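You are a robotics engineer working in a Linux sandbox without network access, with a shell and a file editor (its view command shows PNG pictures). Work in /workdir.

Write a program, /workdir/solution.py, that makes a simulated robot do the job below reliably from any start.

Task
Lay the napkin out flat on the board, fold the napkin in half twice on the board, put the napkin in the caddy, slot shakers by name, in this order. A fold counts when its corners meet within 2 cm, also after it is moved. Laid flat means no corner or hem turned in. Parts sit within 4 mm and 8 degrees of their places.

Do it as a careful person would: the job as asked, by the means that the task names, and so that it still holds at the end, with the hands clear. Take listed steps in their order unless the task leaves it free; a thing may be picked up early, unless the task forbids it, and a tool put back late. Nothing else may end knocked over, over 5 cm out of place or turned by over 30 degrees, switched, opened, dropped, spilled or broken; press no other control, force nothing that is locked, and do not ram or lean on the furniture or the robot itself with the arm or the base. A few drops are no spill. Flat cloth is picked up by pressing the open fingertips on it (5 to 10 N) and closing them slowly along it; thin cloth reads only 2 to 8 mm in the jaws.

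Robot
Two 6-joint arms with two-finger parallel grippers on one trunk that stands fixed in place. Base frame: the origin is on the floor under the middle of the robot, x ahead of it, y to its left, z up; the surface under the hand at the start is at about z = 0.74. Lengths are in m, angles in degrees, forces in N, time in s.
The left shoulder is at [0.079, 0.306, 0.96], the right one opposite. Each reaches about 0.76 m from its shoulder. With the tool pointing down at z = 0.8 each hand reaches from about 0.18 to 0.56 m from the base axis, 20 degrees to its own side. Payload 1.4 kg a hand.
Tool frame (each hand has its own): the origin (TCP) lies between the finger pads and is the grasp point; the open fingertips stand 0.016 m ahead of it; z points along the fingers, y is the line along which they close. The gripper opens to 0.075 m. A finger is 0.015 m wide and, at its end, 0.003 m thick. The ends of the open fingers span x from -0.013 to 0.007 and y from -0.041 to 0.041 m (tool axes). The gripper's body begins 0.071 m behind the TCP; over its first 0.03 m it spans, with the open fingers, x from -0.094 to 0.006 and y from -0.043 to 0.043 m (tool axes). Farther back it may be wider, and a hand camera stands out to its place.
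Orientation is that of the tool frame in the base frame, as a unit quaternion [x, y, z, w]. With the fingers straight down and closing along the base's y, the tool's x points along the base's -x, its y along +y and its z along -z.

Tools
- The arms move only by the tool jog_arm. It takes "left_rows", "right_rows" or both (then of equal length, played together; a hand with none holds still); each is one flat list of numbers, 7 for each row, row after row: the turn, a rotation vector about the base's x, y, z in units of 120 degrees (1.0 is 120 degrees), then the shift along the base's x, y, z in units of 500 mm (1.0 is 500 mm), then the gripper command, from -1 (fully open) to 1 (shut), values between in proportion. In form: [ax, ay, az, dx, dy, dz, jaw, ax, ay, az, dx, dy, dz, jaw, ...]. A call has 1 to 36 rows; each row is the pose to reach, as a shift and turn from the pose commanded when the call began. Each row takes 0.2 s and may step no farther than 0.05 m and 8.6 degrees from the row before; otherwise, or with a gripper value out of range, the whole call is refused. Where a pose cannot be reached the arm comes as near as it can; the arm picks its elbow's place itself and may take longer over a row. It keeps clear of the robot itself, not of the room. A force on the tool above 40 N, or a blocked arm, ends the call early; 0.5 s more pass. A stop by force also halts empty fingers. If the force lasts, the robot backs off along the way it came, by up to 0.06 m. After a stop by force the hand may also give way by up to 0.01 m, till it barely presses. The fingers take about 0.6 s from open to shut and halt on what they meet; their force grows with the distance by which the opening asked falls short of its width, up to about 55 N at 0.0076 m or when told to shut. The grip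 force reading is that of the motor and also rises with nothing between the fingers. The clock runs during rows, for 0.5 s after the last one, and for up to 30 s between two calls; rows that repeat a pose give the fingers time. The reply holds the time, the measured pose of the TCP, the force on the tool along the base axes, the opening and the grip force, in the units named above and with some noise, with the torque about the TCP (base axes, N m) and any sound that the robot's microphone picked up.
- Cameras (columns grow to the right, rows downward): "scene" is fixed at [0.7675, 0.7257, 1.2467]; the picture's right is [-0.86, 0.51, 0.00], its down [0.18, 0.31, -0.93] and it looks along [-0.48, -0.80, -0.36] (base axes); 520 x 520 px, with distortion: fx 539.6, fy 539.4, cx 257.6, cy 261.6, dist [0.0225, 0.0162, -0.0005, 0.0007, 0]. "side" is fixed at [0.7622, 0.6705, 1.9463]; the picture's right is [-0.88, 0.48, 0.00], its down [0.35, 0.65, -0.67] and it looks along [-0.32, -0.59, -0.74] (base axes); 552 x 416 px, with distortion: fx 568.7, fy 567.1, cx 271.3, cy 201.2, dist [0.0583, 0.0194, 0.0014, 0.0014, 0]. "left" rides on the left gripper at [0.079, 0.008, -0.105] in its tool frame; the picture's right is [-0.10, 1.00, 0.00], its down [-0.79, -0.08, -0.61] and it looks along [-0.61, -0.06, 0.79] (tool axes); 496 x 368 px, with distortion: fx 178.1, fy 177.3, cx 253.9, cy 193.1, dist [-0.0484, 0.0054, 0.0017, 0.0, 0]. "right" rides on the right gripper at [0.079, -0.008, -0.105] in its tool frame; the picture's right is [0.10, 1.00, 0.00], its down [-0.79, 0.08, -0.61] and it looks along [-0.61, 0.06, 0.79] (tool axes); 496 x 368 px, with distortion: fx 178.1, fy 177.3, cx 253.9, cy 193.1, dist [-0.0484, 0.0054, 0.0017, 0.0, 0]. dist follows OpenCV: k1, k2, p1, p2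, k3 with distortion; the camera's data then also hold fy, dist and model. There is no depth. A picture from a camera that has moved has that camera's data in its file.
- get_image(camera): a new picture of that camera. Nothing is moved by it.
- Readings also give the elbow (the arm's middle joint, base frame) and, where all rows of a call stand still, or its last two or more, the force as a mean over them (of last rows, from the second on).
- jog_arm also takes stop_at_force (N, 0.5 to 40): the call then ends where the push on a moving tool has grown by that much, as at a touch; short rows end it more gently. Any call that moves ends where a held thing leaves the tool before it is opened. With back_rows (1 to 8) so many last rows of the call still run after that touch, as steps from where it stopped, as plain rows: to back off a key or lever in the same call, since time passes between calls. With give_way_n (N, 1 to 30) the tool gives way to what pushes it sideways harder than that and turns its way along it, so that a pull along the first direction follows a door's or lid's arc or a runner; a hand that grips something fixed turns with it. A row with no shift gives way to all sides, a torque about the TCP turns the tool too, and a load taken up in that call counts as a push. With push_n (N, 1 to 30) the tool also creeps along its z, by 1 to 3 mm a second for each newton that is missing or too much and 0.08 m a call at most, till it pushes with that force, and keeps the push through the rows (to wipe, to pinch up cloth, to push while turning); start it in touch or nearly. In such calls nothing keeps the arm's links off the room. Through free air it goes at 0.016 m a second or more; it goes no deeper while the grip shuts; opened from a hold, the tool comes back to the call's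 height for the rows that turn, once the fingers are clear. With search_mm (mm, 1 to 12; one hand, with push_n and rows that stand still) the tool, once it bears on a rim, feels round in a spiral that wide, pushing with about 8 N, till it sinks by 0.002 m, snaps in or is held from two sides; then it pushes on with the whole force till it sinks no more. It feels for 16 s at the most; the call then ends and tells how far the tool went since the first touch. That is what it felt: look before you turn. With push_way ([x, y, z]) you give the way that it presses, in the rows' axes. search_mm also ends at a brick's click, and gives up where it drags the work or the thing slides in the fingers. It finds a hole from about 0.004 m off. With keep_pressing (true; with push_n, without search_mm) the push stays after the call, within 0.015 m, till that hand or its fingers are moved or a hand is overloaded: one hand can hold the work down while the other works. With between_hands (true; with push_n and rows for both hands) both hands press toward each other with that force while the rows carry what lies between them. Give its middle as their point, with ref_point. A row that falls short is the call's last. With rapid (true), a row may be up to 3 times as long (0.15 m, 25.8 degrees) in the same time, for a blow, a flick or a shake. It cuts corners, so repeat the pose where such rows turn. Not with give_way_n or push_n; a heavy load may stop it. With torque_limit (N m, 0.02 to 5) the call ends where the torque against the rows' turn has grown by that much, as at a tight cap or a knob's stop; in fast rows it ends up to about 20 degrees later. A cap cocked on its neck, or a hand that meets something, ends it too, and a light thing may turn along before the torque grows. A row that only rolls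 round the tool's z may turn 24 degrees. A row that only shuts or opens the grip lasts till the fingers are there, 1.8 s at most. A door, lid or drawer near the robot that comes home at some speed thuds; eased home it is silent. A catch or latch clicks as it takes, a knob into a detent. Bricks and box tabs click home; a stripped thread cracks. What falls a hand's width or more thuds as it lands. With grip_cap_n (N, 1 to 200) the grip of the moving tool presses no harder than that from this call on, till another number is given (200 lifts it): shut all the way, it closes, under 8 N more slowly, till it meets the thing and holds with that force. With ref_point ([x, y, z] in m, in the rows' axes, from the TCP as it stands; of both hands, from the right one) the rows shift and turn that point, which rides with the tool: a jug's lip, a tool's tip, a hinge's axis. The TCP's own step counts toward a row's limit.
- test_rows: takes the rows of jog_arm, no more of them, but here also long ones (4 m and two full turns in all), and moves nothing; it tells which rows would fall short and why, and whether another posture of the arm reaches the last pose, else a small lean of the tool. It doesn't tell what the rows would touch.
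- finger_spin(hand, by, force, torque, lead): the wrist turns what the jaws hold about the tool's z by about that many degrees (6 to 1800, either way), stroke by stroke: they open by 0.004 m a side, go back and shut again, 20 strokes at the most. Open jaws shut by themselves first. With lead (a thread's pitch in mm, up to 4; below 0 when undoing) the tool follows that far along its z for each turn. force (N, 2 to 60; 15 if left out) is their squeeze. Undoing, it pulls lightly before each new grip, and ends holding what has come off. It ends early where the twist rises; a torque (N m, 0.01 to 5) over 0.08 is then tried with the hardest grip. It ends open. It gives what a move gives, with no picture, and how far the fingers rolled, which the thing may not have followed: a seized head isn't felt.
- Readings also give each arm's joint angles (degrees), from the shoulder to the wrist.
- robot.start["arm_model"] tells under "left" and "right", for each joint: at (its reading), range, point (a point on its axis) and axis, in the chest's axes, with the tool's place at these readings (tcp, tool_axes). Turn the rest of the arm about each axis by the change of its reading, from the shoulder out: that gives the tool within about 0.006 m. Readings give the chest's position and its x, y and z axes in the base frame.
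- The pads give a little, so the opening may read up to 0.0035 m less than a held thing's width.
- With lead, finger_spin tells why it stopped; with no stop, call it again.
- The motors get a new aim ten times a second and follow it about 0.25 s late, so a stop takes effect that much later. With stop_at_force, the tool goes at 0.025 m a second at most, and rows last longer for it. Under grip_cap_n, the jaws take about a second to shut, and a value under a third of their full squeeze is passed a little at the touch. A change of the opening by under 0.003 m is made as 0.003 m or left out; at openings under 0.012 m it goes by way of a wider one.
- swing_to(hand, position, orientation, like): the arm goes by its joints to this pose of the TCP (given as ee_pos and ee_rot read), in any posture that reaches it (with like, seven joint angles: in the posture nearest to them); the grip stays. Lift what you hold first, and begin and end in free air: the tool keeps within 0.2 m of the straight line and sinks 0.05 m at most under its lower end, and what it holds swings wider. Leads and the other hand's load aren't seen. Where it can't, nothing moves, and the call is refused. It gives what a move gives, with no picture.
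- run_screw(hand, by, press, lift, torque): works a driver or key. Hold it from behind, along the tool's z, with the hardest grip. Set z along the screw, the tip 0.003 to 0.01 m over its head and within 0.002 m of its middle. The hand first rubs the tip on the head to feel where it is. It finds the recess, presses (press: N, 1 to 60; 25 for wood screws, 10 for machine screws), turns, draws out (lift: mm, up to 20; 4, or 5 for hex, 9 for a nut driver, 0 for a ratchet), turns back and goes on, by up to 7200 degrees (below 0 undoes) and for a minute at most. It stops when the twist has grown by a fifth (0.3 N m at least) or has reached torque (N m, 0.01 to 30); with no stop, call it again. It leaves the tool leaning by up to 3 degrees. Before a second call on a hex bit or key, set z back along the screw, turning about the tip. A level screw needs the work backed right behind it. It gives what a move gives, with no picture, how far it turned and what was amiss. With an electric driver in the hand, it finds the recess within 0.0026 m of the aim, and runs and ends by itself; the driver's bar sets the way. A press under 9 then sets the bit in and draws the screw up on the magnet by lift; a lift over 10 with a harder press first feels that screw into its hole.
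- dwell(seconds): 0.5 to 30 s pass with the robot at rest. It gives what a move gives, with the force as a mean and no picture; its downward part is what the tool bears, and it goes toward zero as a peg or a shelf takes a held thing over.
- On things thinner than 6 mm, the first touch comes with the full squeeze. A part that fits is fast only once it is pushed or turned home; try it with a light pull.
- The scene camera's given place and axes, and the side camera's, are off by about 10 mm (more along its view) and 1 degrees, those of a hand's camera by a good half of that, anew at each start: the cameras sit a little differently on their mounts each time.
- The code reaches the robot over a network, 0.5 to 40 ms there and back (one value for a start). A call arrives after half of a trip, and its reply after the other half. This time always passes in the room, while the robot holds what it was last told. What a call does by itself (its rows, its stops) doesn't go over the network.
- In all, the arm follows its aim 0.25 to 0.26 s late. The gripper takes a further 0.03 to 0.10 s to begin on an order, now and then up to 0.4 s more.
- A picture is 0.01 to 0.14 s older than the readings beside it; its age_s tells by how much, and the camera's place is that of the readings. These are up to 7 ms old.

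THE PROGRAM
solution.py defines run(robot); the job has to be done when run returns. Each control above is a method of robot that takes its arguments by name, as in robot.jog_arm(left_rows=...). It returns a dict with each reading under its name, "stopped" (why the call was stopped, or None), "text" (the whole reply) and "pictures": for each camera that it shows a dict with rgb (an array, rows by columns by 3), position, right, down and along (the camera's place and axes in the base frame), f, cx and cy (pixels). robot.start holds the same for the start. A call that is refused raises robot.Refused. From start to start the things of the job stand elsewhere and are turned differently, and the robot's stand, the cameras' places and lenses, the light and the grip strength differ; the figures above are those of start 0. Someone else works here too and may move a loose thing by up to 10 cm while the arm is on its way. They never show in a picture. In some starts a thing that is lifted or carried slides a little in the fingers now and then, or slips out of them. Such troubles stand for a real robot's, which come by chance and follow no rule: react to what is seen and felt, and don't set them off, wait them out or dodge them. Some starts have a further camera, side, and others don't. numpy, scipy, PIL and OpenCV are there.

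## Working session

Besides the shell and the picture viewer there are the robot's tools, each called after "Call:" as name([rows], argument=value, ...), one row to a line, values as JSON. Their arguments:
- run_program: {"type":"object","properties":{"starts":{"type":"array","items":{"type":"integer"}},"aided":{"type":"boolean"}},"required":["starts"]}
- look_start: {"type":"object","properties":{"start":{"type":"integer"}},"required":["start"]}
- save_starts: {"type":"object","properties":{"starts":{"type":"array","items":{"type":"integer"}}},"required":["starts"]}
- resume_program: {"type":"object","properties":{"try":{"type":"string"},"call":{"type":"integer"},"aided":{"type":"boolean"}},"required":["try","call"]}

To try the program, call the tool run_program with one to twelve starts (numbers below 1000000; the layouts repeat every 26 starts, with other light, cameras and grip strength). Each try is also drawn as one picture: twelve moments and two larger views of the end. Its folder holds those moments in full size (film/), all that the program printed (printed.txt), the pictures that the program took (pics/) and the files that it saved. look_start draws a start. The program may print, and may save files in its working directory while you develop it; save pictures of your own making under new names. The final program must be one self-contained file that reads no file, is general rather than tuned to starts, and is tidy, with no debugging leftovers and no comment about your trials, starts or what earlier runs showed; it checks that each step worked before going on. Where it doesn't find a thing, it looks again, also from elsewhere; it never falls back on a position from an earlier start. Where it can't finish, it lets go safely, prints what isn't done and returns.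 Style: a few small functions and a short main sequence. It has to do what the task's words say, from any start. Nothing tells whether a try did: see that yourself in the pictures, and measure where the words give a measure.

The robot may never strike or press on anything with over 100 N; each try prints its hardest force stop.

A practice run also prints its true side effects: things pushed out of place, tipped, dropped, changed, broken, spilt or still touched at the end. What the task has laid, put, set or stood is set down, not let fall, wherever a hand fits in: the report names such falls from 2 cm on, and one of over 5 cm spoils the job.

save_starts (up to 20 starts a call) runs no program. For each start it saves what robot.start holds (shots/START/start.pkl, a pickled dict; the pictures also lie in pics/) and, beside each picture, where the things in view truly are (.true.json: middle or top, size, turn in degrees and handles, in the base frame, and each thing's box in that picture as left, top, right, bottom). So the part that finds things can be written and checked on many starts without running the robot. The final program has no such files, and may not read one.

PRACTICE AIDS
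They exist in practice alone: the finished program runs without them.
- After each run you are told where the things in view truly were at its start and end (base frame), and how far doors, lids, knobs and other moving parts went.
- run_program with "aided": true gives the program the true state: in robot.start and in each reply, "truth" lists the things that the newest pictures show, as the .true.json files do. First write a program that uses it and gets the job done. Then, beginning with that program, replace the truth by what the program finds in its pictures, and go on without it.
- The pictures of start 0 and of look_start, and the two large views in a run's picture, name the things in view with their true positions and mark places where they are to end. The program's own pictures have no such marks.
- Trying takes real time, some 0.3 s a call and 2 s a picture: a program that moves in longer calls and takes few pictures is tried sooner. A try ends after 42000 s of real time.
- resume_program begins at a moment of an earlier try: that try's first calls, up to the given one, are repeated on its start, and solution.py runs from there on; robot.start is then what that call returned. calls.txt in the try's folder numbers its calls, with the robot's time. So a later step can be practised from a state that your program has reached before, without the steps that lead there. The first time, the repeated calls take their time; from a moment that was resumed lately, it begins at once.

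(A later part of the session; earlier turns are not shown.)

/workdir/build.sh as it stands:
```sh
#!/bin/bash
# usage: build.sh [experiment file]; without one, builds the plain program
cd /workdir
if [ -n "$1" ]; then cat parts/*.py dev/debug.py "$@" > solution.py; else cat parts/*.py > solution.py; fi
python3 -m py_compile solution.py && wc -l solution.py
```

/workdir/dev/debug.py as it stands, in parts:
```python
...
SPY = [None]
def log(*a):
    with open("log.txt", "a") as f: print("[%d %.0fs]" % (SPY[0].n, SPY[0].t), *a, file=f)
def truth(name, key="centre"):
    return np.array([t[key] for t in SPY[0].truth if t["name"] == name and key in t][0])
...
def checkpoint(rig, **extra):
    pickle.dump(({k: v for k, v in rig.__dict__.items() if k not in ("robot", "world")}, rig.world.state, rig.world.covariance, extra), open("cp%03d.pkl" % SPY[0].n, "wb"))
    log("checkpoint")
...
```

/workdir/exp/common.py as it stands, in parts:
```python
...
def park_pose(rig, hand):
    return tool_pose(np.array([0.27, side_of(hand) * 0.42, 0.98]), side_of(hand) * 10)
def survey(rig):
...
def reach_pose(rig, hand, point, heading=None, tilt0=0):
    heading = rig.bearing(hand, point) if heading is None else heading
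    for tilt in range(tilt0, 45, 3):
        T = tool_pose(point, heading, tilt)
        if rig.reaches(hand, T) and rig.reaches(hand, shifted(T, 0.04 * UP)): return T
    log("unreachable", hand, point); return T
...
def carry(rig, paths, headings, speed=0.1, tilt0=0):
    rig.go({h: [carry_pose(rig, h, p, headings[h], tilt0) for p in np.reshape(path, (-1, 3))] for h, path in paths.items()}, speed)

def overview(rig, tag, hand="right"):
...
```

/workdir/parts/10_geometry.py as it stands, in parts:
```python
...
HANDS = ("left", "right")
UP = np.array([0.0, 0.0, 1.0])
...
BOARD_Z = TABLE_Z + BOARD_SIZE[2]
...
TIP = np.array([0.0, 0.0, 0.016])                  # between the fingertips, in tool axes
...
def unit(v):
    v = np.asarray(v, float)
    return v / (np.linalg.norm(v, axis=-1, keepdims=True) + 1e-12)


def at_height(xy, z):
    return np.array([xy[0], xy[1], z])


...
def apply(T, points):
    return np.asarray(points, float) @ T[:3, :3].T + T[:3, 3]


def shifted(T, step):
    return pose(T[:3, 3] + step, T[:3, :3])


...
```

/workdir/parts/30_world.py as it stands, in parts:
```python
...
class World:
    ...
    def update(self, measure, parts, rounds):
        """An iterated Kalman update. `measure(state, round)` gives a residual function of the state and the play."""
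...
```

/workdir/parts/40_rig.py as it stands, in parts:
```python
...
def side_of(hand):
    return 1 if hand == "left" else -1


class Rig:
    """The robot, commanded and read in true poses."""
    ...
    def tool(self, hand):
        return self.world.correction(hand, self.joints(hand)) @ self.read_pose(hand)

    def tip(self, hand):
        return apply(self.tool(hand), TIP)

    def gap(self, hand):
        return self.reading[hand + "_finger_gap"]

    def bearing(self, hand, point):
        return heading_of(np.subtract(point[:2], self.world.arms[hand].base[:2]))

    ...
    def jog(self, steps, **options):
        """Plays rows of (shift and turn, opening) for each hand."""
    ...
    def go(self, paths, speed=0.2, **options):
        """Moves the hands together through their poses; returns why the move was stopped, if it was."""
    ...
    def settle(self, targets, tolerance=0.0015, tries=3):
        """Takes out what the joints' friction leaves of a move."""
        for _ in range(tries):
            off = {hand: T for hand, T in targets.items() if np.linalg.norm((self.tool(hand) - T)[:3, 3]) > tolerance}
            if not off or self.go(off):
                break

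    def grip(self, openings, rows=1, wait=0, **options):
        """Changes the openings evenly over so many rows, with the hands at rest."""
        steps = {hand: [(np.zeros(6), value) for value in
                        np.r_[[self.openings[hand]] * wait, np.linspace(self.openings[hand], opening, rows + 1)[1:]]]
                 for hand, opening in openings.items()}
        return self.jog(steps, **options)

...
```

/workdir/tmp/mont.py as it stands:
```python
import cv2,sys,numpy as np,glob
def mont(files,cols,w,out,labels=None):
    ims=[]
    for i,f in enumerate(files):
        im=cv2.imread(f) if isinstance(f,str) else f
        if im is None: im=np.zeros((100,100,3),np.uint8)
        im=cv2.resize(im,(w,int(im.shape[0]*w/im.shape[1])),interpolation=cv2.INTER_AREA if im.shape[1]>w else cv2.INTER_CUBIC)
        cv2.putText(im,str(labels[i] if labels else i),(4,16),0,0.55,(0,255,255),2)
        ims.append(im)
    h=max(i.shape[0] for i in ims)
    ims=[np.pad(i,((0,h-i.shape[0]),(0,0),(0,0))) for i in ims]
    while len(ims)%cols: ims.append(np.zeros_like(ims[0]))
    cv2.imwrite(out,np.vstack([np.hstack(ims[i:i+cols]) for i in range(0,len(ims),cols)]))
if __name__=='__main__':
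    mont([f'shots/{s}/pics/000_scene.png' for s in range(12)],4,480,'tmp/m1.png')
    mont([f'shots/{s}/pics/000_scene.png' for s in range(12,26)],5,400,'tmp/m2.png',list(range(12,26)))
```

View /workdir/start0/pics/000_side.png

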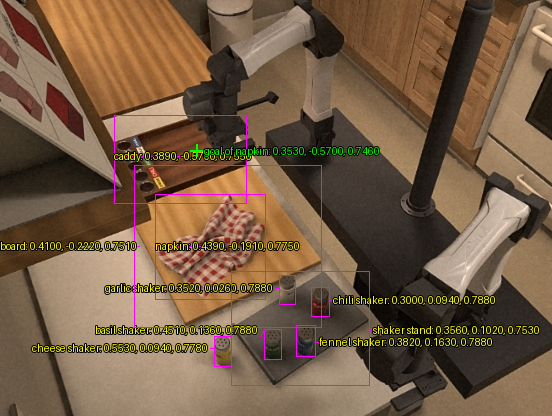

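```bash
cd /workdir; ls runs runs/007_start7; cat runs/007_start7/log.txt | cut -c1-260; cat show.py; cat shots/7/pics/000_side.true.json | head -c 3500
```

```text
runs:
003_start15
004_start7
005_start16
005_start7
006_start7
007_start7
008_start7
009_start7
010_start7

runs/007_start7:
calls.pkl
calls.txt
cp018.pkl
cp032.pkl
cp051.pkl
film
film.png
log.txt
pics
printed.txt
s028_pinched_left.png
s029_pinched_right.png
s031_lift_left.png
s032_lift_right.png
s034_hang_side.png
s036_hang_side.png
s038_hang_side.png
s039_hang_left.png
s040_hang_right.png
s041_hang_scene.png
s043_half_scene.png
s044_half_side.png
s046_laid_scene.png
s047_laid_side.png
s050_free_scene.png
s051_free_side.png
solution.py
[2 3s] left {'board': np.int64(94), 'caddy': np.int64(56)}
[4 5s] fingers True
[4 5s] left {'board': np.int64(65), 'caddy': np.int64(8)}
[6 8s] left {'board': np.int64(80), 'caddy': np.int64(51)}
[8 10s] left {'board': np.int64(88), 'caddy': np.int64(56)}
[11 14s] right {'board': np.int64(93), 'caddy': np.int64(11)}
[13 16s] fingers True
[13 16s] right {'board': np.int64(71), 'caddy': np.int64(37)}
[15 19s] right {'board': np.int64(73), 'caddy': np.int64(0)}
[17 21s] right {'board': np.int64(78), 'caddy': np.int64(0)}
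[18 22s] state [ 0.407 -0.004 -0.002  0.387 -0.372 -0.002] [ 0.409 -0.005  0.762]
[18 22s] checkpoint
[24 30s] touch right [ 0.526 -0.023  0.77 ] [ 0.519 -0.031  0.762] [7.8, 4.0, 3.5]
[25 33s] shut right [ 0.527 -0.02   0.767] 0.0019 58.8 [-2.2, -0.5, 7.6]
[26 35s] touch left [0.508 0.125 0.767] [0.503 0.123 0.762] [3.5, -0.7, 2.3]
[27 39s] shut left [0.508 0.122 0.765] 0.0019 58.5 [-0.9, 0.9, 7.9]
[29 39s] snap pinched [[0.529, -0.022, 0.771], [0.517, 0.119, 0.762], [0.293, 0.042, 0.763], [0.307, -0.087, 0.763]] {'centre': [0.414, 0.031, 0.775], 'top_z': 0.811, 'lies_open': 0.45}
[32 40s] snap lift [[0.512, -0.042, 0.793], [0.514, 0.124, 0.787], [0.293, 0.042, 0.763], [0.307, -0.087, 0.763]] {'centre': [0.413, 0.03, 0.777], 'top_z': 0.812, 'lies_open': 0.45}
[32 40s] [0.0019, 0.0019]
[32 40s] checkpoint
[33 44s] [array([0.36 , 0.094, 1.066]), array([ 0.362, -0.105,  1.067])] [0.0019, 0.0019] [[-0.8, 1.4, -2.7], [-1.1, -1.3, -3.9]]
[34 44s] snap hang [[0.363, -0.106, 1.069], [0.371, 0.092, 1.06], [0.368, 0.098, 0.799], [0.37, -0.146, 0.81]] {'centre': [0.347, -0.006, 0.936], 'top_z': 1.085, 'lies_open': 0.2}
[35 46s] [array([0.358, 0.104, 1.073]), array([ 0.358, -0.114,  1.072])] [0.0019, 0.0019] [[3.3, -2.2, 2.2], [-1.8, -0.2, -2.0]]
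[36 46s] snap hang [[0.357, -0.113, 1.075], [0.368, 0.101, 1.067], [0.354, 0.12, 0.803], [0.349, -0.152, 0.814]] {'centre': [0.341, -0.004, 0.944], 'top_z': 1.093, 'lies_open': 0.18}
[37 46s] [array([0.36 , 0.116, 1.071]), array([ 0.36 , -0.125,  1.07 ])] [0.0019, 0.0019] [[-2.4, 0.9, -3.1], [4.2, 3.6, 3.2]]
[38 46s] snap hang [[0.36, -0.125, 1.073], [0.37, 0.113, 1.065], [0.352, 0.126, 0.8], [0.358, -0.154, 0.811]] {'centre': [0.343, -0.005, 0.946], 'top_z': 1.091, 'lies_open': 0.15}
[41 46s] snap hang [[0.36, -0.125, 1.073], [0.37, 0.113, 1.065], [0.353, 0.123, 0.8], [0.356, -0.154, 0.811]] {'centre': [0.343, -0.004, 0.946], 'top_z': 1.091, 'lies_open': 0.16}
[44 51s] snap half [[0.39, -0.126, 0.905], [0.399, 0.114, 0.894], [0.245, 0.107, 0.763], [0.246, -0.16, 0.763]] {'centre': [0.322, -0.003, 0.814], 'top_z': 0.917, 'lies_open': 0.58}
[47 54s] snap laid [[0.537, -0.124, 0.773], [0.543, 0.112, 0.762], [0.294, 0.138, 0.762], [0.265, -0.162, 0.763]] {'centre': [0.408, -0.003, 0.765], 'top_z': 0.783, 'lies_open': 0.9}
[51 61s] snap free [[0.542, -0.136, 0.772], [0.551, 0.125, 0.763], [0.294, 0.14, 0.763], [0.265, -0.162, 0.763]] {'centre': [0.408, -0.003, 0.765], 'top_z': 0.785, 'lies_open': 0.9}
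[51 61s] checkpoint
import sys,glob,os; sys.path.insert(0,'/workdir/tmp')
from mont import mont
d=sys.argv[1]; pat=sys.argv[2] if len(sys.argv)>2 else 's*'; cols=int(sys.argv[3]) if len(sys.argv)>3 else 4; w=int(sys.argv[4]) if len(sys.argv)>4 else 400
fs=sorted(f for p in pat.split(',') for f in glob.glob(f'/workdir/runs/{d}/{p}.png'))
mont(fs,cols,w,'/workdir/tmp/m.png',[(f.split('/')[3][-7:]+' ' if '*' in d else '')+os.path.basename(f)[:-4] for f in fs])
{"time_s": 0.0, "things": [{"name": "napkin", "centre": [0.411, 0.031, 0.775], "corners": [[0.279, 0.056, 0.778], [0.3, -0.084, 0.785], [0.547, -0.047, 0.777], [0.526, 0.146, 0.763]], "top_z": 0.818, "own_corners": [[0.547, -0.047, 0.777], [0.526, 0.146, 0.763], [0.293, 0.042, 0.763], [0.308, -0.086, 0.763]], "lies_open": 0.43, "box": [172, 191, 301, 298]}, {"name": "board", "top": [0.409, -0.005, 0.762], "size": [0.4, 0.38], "yaw": -90.0}, {"name": "caddy", "top": [0.353, -0.37, 0.746], "size": [0.246, 0.243], "yaw": -90.0}, {"name": "cheese shaker", "centre": [0.482, 0.283, 0.788], "size": [0.036, 0.036, 0.076], "yaw": 172.0, "tilt": 0, "foot_top_z": [0.75, 0.826], "box": [265, 310, 287, 355]}, {"name": "chili shaker", "centre": [0.281, 0.364, 0.788], "size": [0.036, 0.036, 0.076], "yaw": -1.0, "tilt": 0, "foot_top_z": [0.75, 0.826], "box": [385, 295, 414, 340]}, {"name": "basil shaker", "centre": [0.501, 0.37, 0.788], "size": [0.036, 0.036, 0.076], "yaw": 93.0, "tilt": 0, "foot_top_z": [0.75, 0.826], "box": [283, 356, 308, 406]}, {"name": "garlic shaker", "centre": [0.351, 0.264, 0.788], "size": [0.036, 0.036, 0.076], "yaw": 51.0, "tilt": 0, "foot_top_z": [0.75, 0.826], "box": [321, 273, 343, 316]}, {"name": "fennel shaker", "centre": [0.422, 0.32, 0.788], "size": [0.036, 0.036, 0.076], "yaw": 15.0, "tilt": 0, "foot_top_z":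 [0.75, 0.826], "box": [307, 311, 331, 357]}, {"name": "board", "centre": [0.409, -0.005, 0.751], "size": [0.4, 0.38, 0.022], "yaw": -90.0, "tilt": 0, "foot_top_z": [0.74, 0.762], "box": [128, 169, 361, 340]}, {"name": "shaker stand", "centre": [0.411, 0.341, 0.753], "size": [0.17, 0.28, 0.026], "yaw": -86.0, "tilt": 0, "foot_top_z": [0.74, 0.766], "box": [232, 287, 425, 419]}, {"name": "caddy", "centre": [0.389, -0.37, 0.755], "size": [0.26, 0.33, 0.03], "yaw": -90.0, "tilt": 0, "foot_top_z": [0.74, 0.77], "box": [114, 125, 258, 206]}]}
```

```bash
cd /workdir; python3 show.py 007_start7 's028*,s031*,s038*,s039*,s041*,s043*,s046*,s050*,s051*' 3 480
```

```text
(no output)
```

View /workdir/tmp/m.png

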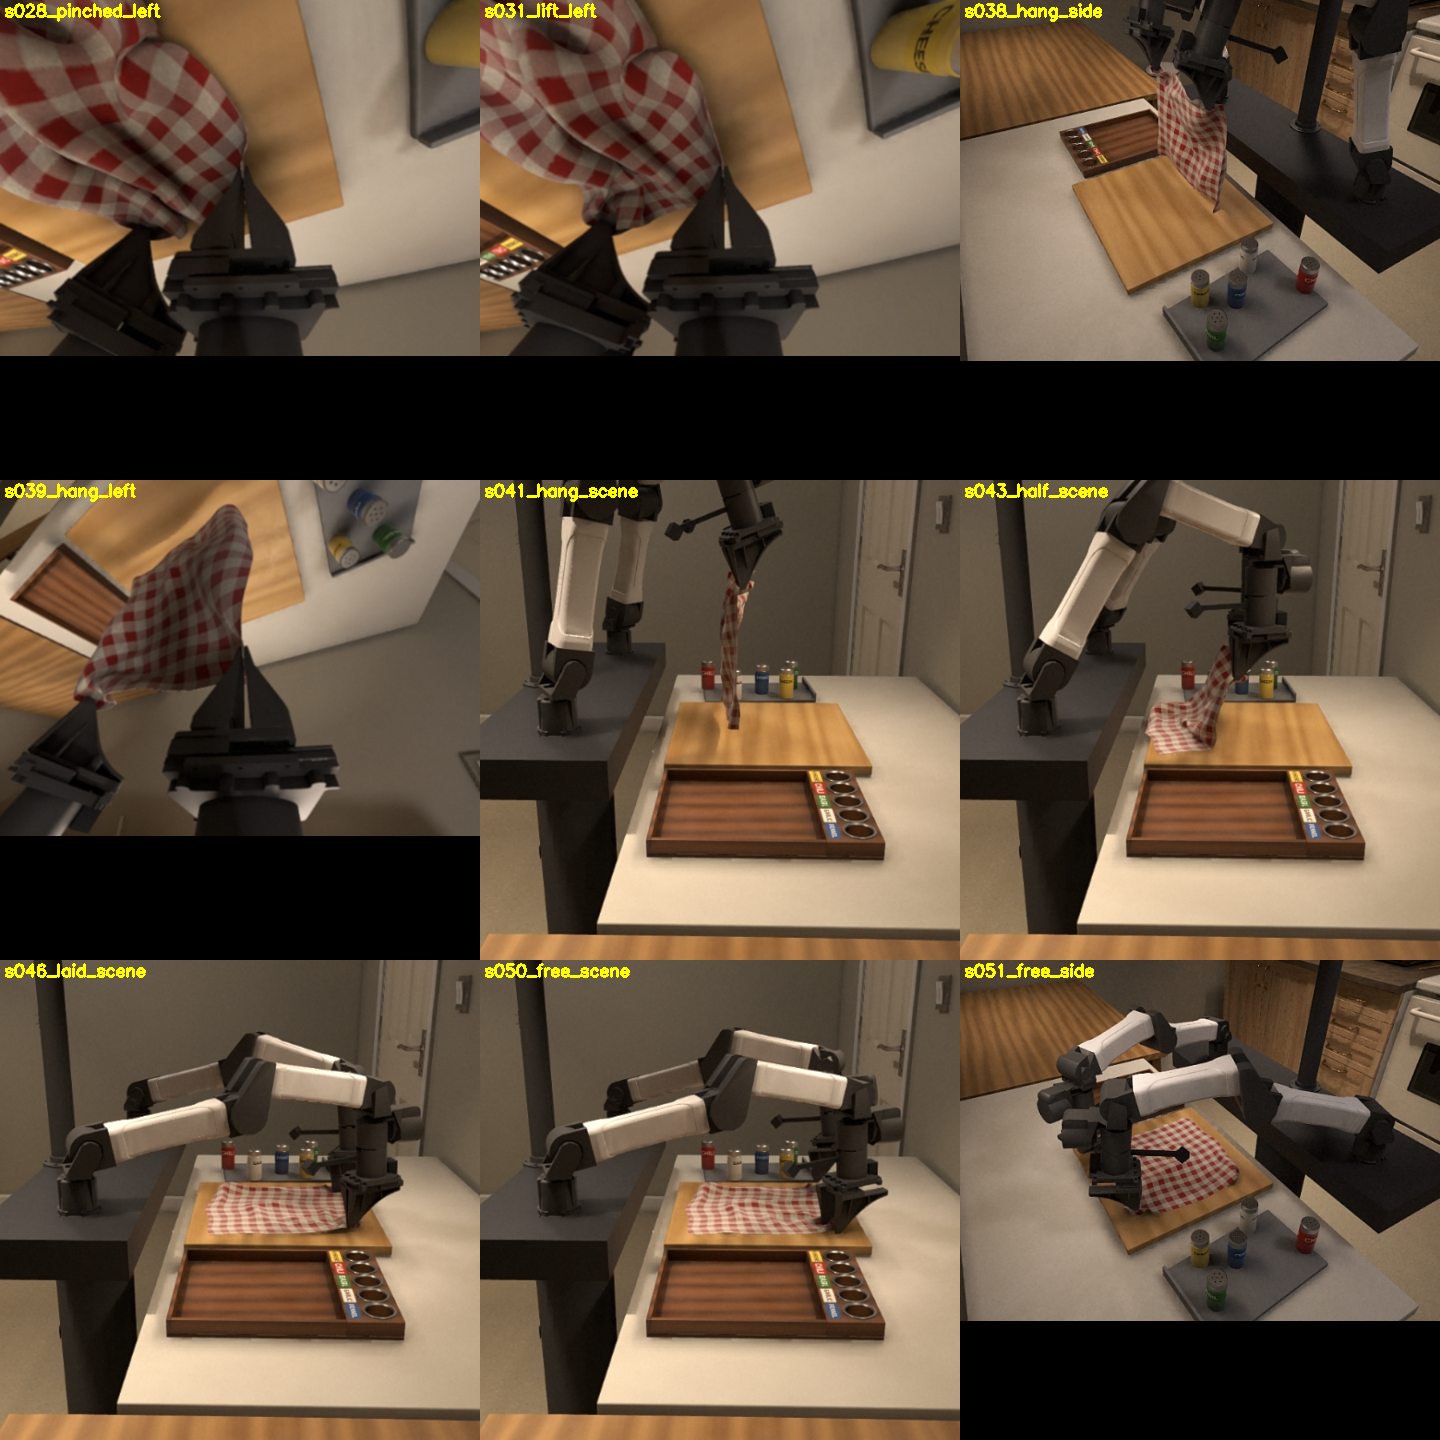

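```bash
cd /workdir; cat > tmp/t11.py <<'E'
import json,numpy as np,glob
L=np.array([.06,.3]);R=np.array([.06,-.3])
for s in range(26):
    T={}
    for f in glob.glob(f'shots/{s}/pics/*.true.json'):
        for t in json.load(open(f))['things']:
            T.setdefault(t['name'],{}).update(t)
    B=np.array(T['board']['top'][:2]);C=np.array(T['napkin']['own_corners'])[:,:2];K=np.array(T['caddy']['top'][:2])
    d=lambda a,b:np.linalg.norm(a-b)
    print(s,'B',B,'crumpled far R/L %.2f %.2f'%(d(C[0],R),d(C[1],L)),'flat far %.2f %.2f'%(d(B+[.12,-.13],R),d(B+[.12,.13],L)),'near %.2f %.2f'%(d(B+[-.15,-.13],R),d(B+[-.15,.13],L)),'caddy R %.2f L %.2f'%(d(K,R),d(K,L)), 'span %.3f'%d(C[0],C[1]),'off',(C.mean(0)-B).round(3))
E
python3 tmp/t11.py
```

```text
0 B [ 0.41  -0.222] crumpled far R/L 0.53 0.59 flat far 0.47 0.61 near 0.21 0.44 caddy R 0.40 L 0.92 span 0.199 off [0.037 0.016]
1 B [ 0.502 -0.015] crumpled far R/L 0.63 0.55 flat far 0.58 0.59 near 0.33 0.35 caddy R 0.40 L 0.78 span 0.193 off [ 0.004 -0.015]
2 B [0.515 0.082] crumpled far R/L 0.70 0.49 flat far 0.63 0.58 near 0.40 0.32 caddy R 0.39 L 0.69 span 0.194 off [-0.02   0.029]
3 B [ 0.463 -0.058] crumpled far R/L 0.62 0.47 flat far 0.53 0.57 near 0.28 0.34 caddy R 0.36 L 0.80 span 0.198 off [0.004 0.018]
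4 B [ 0.344 -0.21 ] crumpled far R/L 0.46 0.53 flat far 0.41 0.55 near 0.14 0.40 caddy R 0.36 L 0.90 span 0.194 off [ 0.036 -0.029]
5 B [0.359 0.344] crumpled far R/L 0.77 0.46 flat far 0.66 0.45 near 0.54 0.23 caddy R 0.37 L 0.40 span 0.194 off [0.014 0.023]
6 B [ 0.514 -0.116] crumpled far R/L 0.64 0.62 flat far 0.58 0.64 near 0.31 0.42 caddy R 0.43 L 0.86 span 0.195 off [ 0.024 -0.007]
7 B [ 0.409 -0.005] crumpled far R/L 0.55 0.49 flat far 0.50 0.50 near 0.26 0.27 caddy R 0.30 L 0.73 span 0.194 off [0.01  0.019]
8 B [ 0.465 -0.06 ] crumpled far R/L 0.57 0.53 flat far 0.54 0.57 near 0.28 0.34 caddy R 0.36 L 0.80 span 0.193 off [-0.007  0.015]
9 B [0.441 0.137] crumpled far R/L 0.65 0.51 flat far 0.59 0.50 near 0.38 0.23 caddy R 0.35 L 0.62 span 0.114 off [0.004 0.003]
10 B [ 0.408 -0.11 ] crumpled far R/L 0.51 0.50 flat far 0.47 0.55 near 0.21 0.34 caddy R 0.34 L 0.82 span 0.191 off [-0.009  0.027]
11 B [ 0.504 -0.099] crumpled far R/L 0.63 0.66 flat far 0.57 0.62 near 0.30 0.40 caddy R 0.43 L 0.86 span 0.191 off [ 0.037 -0.071]
12 B [ 0.509 -0.205] crumpled far R/L 0.62 0.68 flat far 0.57 0.68 near 0.30 0.48 caddy R 0.48 L 0.95 span 0.194 off [ 0.038 -0.034]
13 B [ 0.44 -0.26] crumpled far R/L 0.57 0.64 flat far 0.51 0.66 near 0.25 0.49 caddy R 0.47 L 0.98 span 0.194 off [ 0.052 -0.004]
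14 B [0.402 0.197] crumpled far R/L 0.67 0.44 flat far 0.59 0.46 near 0.41 0.19 caddy R 0.32 L 0.55 span 0.194 off [-0.001  0.011]
15 B [ 0.495 -0.008] crumpled far R/L 0.60 0.58 flat far 0.58 0.58 near 0.33 0.34 caddy R 0.40 L 0.78 span 0.194 off [-0.001 -0.02 ]
16 B [ 0.407 -0.004] crumpled far R/L 0.56 0.43 flat far 0.50 0.50 near 0.26 0.26 caddy R 0.30 L 0.73 span 0.196 off [-0.     0.014]
17 B [ 0.508 -0.101] crumpled far R/L 0.64 0.61 flat far 0.57 0.63 near 0.31 0.40 caddy R 0.43 L 0.86 span 0.195 off [0.033 0.027]
18 B [ 0.496 -0.01 ] crumpled far R/L 0.63 0.52 flat far 0.58 0.58 near 0.33 0.34 caddy R 0.40 L 0.78 span 0.191 off [ 0.001 -0.028]
19 B [0.459 0.045] crumpled far R/L 0.62 0.49 flat far 0.56 0.53 near 0.33 0.28 caddy R 0.34 L 0.71 span 0.189 off [ 0.012 -0.034]
20 B [ 0.465 -0.061] crumpled far R/L 0.58 0.53 flat far 0.54 0.57 near 0.28 0.34 caddy R 0.36 L 0.80 span 0.196 off [ 0.008 -0.03 ]
21 B [ 0.357 -0.068] crumpled far R/L 0.49 0.47 flat far 0.43 0.48 near 0.18 0.28 caddy R 0.27 L 0.76 span 0.191 off [ 0.024 -0.038]
22 B [ 0.457 -0.111] crumpled far R/L 0.57 0.56 flat far 0.52 0.59 near 0.25 0.37 caddy R 0.38 L 0.84 span 0.196 off [ 0.009 -0.025]
23 B [ 0.346 -0.262] crumpled far R/L 0.41 0.59 flat far 0.42 0.59 near 0.16 0.45 caddy R 0.40 L 0.95 span 0.196 off [-0.004 -0.012]
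24 B [ 0.408 -0.01 ] crumpled far R/L 0.57 0.45 flat far 0.49 0.50 near 0.25 0.27 caddy R 0.30 L 0.73 span 0.193 off [ 0.022 -0.038]
25 B [ 0.462 -0.062] crumpled far R/L 0.61 0.54 flat far 0.53 0.57 near 0.27 0.34 caddy R 0.36 L 0.80 span 0.189 off [ 0.032 -0.011]
```

```bash
cd /workdir; cat > exp/cloth.py <<'E'
X, Y = np.eye(3)[:2]
START = int(os.getcwd().split("start")[-1].split("_")[0]) if "start" in os.getcwd() else 0
def state(rig, tag, cams=()):
    for c in cams or ("scene",):
        im = SPY[0].get_image(camera=c)["pictures"][c]["rgb"]
        if cams: cv2.imwrite("s%03d_%s_%s.png" % (SPY[0].n, tag, c), im[..., ::-1])
    C = truth("napkin", "own_corners"); B = truth("board", "top")
    d = lambda i, j: int(round(1000 * np.linalg.norm(C[i] - C[j])))
    log("@" + tag, ((C - B) * 1000).round().astype(int).tolist(), "sides", [d(0, 1), d(1, 2), d(2, 3), d(3, 0)], "diag", [d(0, 2), d(1, 3)],
        "open", truth("napkin", "lies_open"), "top", int(1000 * (truth("napkin", "top_z") - BOARD_Z)))
    return C
def pinch3(rig, grasps, bite=0.035, force=7, tilt0=0, z=BOARD_Z, step=0.0044):
    "grasps: hand -> (middle, heading, drift while closing)"
    T = {h: reach_pose(rig, h, at_height(p, z), hd, tilt0) for h, (p, hd, _) in grasps.items()}
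    for h in T: rig.openings[h] = bite
    rig.go({h: [shifted(T[h], 0.08 * UP), shifted(T[h], 0.03 * UP)] for h in T})
    rig.go({h: shifted(T[h], 0.012 * UP) for h in T}, 0.1)
    rig.settle({h: shifted(T[h], 0.012 * UP) for h in T})
    rig.grip({h: bite for h in T}, rows=7, push_n=force, push_way=[0, 0, -1])
    touch = {h: ((rig.tip(h) - apply(T[h], TIP)) * 1000).round() for h in T}
    ops = list(np.linspace(bite, 0, int(bite / step) + 1)) + [0, 0, 0]
    rig.jog({h: [(np.r_[grasps[h][2] * (1 - o / bite), 0, 0, 0], o) for o in ops] for h in T}, push_n=force, push_way=[0, 0, -1])
    shut = {h: ((rig.tip(h) - apply(T[h], TIP) - grasps[h][2]) * 1000).round() for h in T}
    g0 = {h: (rig.gap(h), rig.reading[h + "_finger_force"]) for h in T}
    rig.go({h: shifted(rig.tool(h), 0.015 * UP) for h in T}, 0.05)
    for h in T: log("pinch", h, "tilt", round(np.degrees(np.arccos(-T[h][2, 2]))), "touch", touch[h], "shut", shut[h], g0[h], "then", rig.gap(h), rig.reading[h + "_finger_force"])
    return all(rig.gap(h) > 0.0003 for h in T)
def let_go(rig, drifts, bite=0.035, press=0):
    ops = [0, 0.013] + list(np.linspace(0.013, bite, 5)[1:]) + [bite]
    opt = dict(push_n=press, push_way=[0, 0, -1]) if press else {}
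    if press: rig.grip({h: 0 for h in drifts}, rows=5, **opt)
    rig.jog({h: [(np.r_[d * o / bite, 0, 0, 0], o) for o in ops] for h, d in drifts.items()}, **opt)
    rig.go({h: shifted(rig.tool(h), 0.08 * UP) for h in drifts}, 0.1)
def park(rig):
    rig.go({h: park_pose(rig, h) for h in HANDS})
def lay(rig, B, w, way, H, end, top=1.075):
    "way +1: away from the robot"
    x0 = -way * 0.185
    carry(rig, {h: [[B[0] + 0.3 * x0, B[1] + side_of(h) * w, top]] for h in HANDS}, H, 0.15)
    carry(rig, {h: [[B[0] + x0, B[1] + side_of(h) * w, top]] for h in HANDS}, H)
    state(rig, "hang", ("scene",))
    pts = ((x0 + way * 0.02, 1.04), (x0 + way * 0.09, 0.98), (end - way * 0.09, 0.83), (end - way * 0.02, 0.785), (end, 0.77))
    carry(rig, {h: [[B[0] + x, B[1] + side_of(h) * w, z] for x, z in pts] for h in HANDS}, H)
E
cat > exp/e3.py <<'E'
def experiment(robot):
    V = [0, 3, 4, 7, 8, 10, 16, 20, 21, 22, 24, 25].index(START)
    rig = Rig(robot); survey(rig); park(rig)
    B = truth("board", "top"); C = state(rig, "start"); M = truth("napkin")
    P = {"right": C[0], "left": C[1]}; out = {h: side_of(h) * Y for h in HANDS}
    ok = pinch3(rig, {h: (p + 0.032 * unit(M - p), rig.bearing(h, p), 0 * X) for h, p in P.items()}, 0.05)
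    if not ok: return state(rig, "failed", ("left", "right"))
    lay(rig, B, 0.12, 1, {h: -side_of(h) * 10 for h in HANDS}, 0.125)
    let_go(rig, {h: 0.02 * out[h] for h in HANDS}, 0.05, press=4 * (V % 2))
    overview(rig, "flat1"); C = state(rig, "flat1"); park(rig); checkpoint(rig)
    N = {"right": C[3], "left": C[2]}; H = {h: 0 for h in HANDS}; b = 0.035
    ok = pinch3(rig, {h: (N[h] + 0.014 * X - (0.006 + b / 2) * out[h], 0, -b / 2 * out[h]) for h in HANDS}, b)
    if not ok: return state(rig, "failed", ("left", "right"))
    lay(rig, B, 0.112, -1, H, -0.155)
    let_go(rig, {h: b / 2 * out[h] for h in HANDS}, b, press=4 * (V // 2 % 2))
    overview(rig, "flat2"); C = state(rig, "flat2"); park(rig); checkpoint(rig)
    F = {"right": C[0], "left": C[1]}; N = {"right": C[3], "left": C[2]}; s = 1
    if V >= 6: F, N, s = N, F, -1
    ok = pinch3(rig, {h: (F[h] - s * 0.014 * X - (0.006 + b / 2) * out[h], 0, -b / 2 * out[h]) for h in HANDS}, b)
    if not ok: return state(rig, "failed", ("left", "right"))
    a = {h: at_height(rig.tip(h), BOARD_Z) for h in HANDS}; e = {h: at_height(N[h] + s * 0.005 * X - (0.006 + b) * out[h], BOARD_Z + 0.012) for h in HANDS}
    arc = lambda L: {h: [a[h] + (e[h] - a[h]) * k + UP * z for k, z in L] for h in HANDS}
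    carry(rig, arc(((0.05, 0.035), (0.25, 0.08), (0.5, 0.105))), H); state(rig, "mid", ("scene",))
    carry(rig, arc(((0.75, 0.075), (0.95, 0.025), (1, 0))), H); state(rig, "down", ("scene", "left")); log("tips", [((rig.tip(h) - B) * 1000).round() for h in HANDS])
    let_go(rig, {h: b / 2 * out[h] for h in HANDS}, b)
    overview(rig, "fold1"); state(rig, "fold1", ("scene",)); park(rig); checkpoint(rig)
E
./build.sh exp/common.py exp/cloth.py exp/e3.py
```

```text
737 solution.py
```

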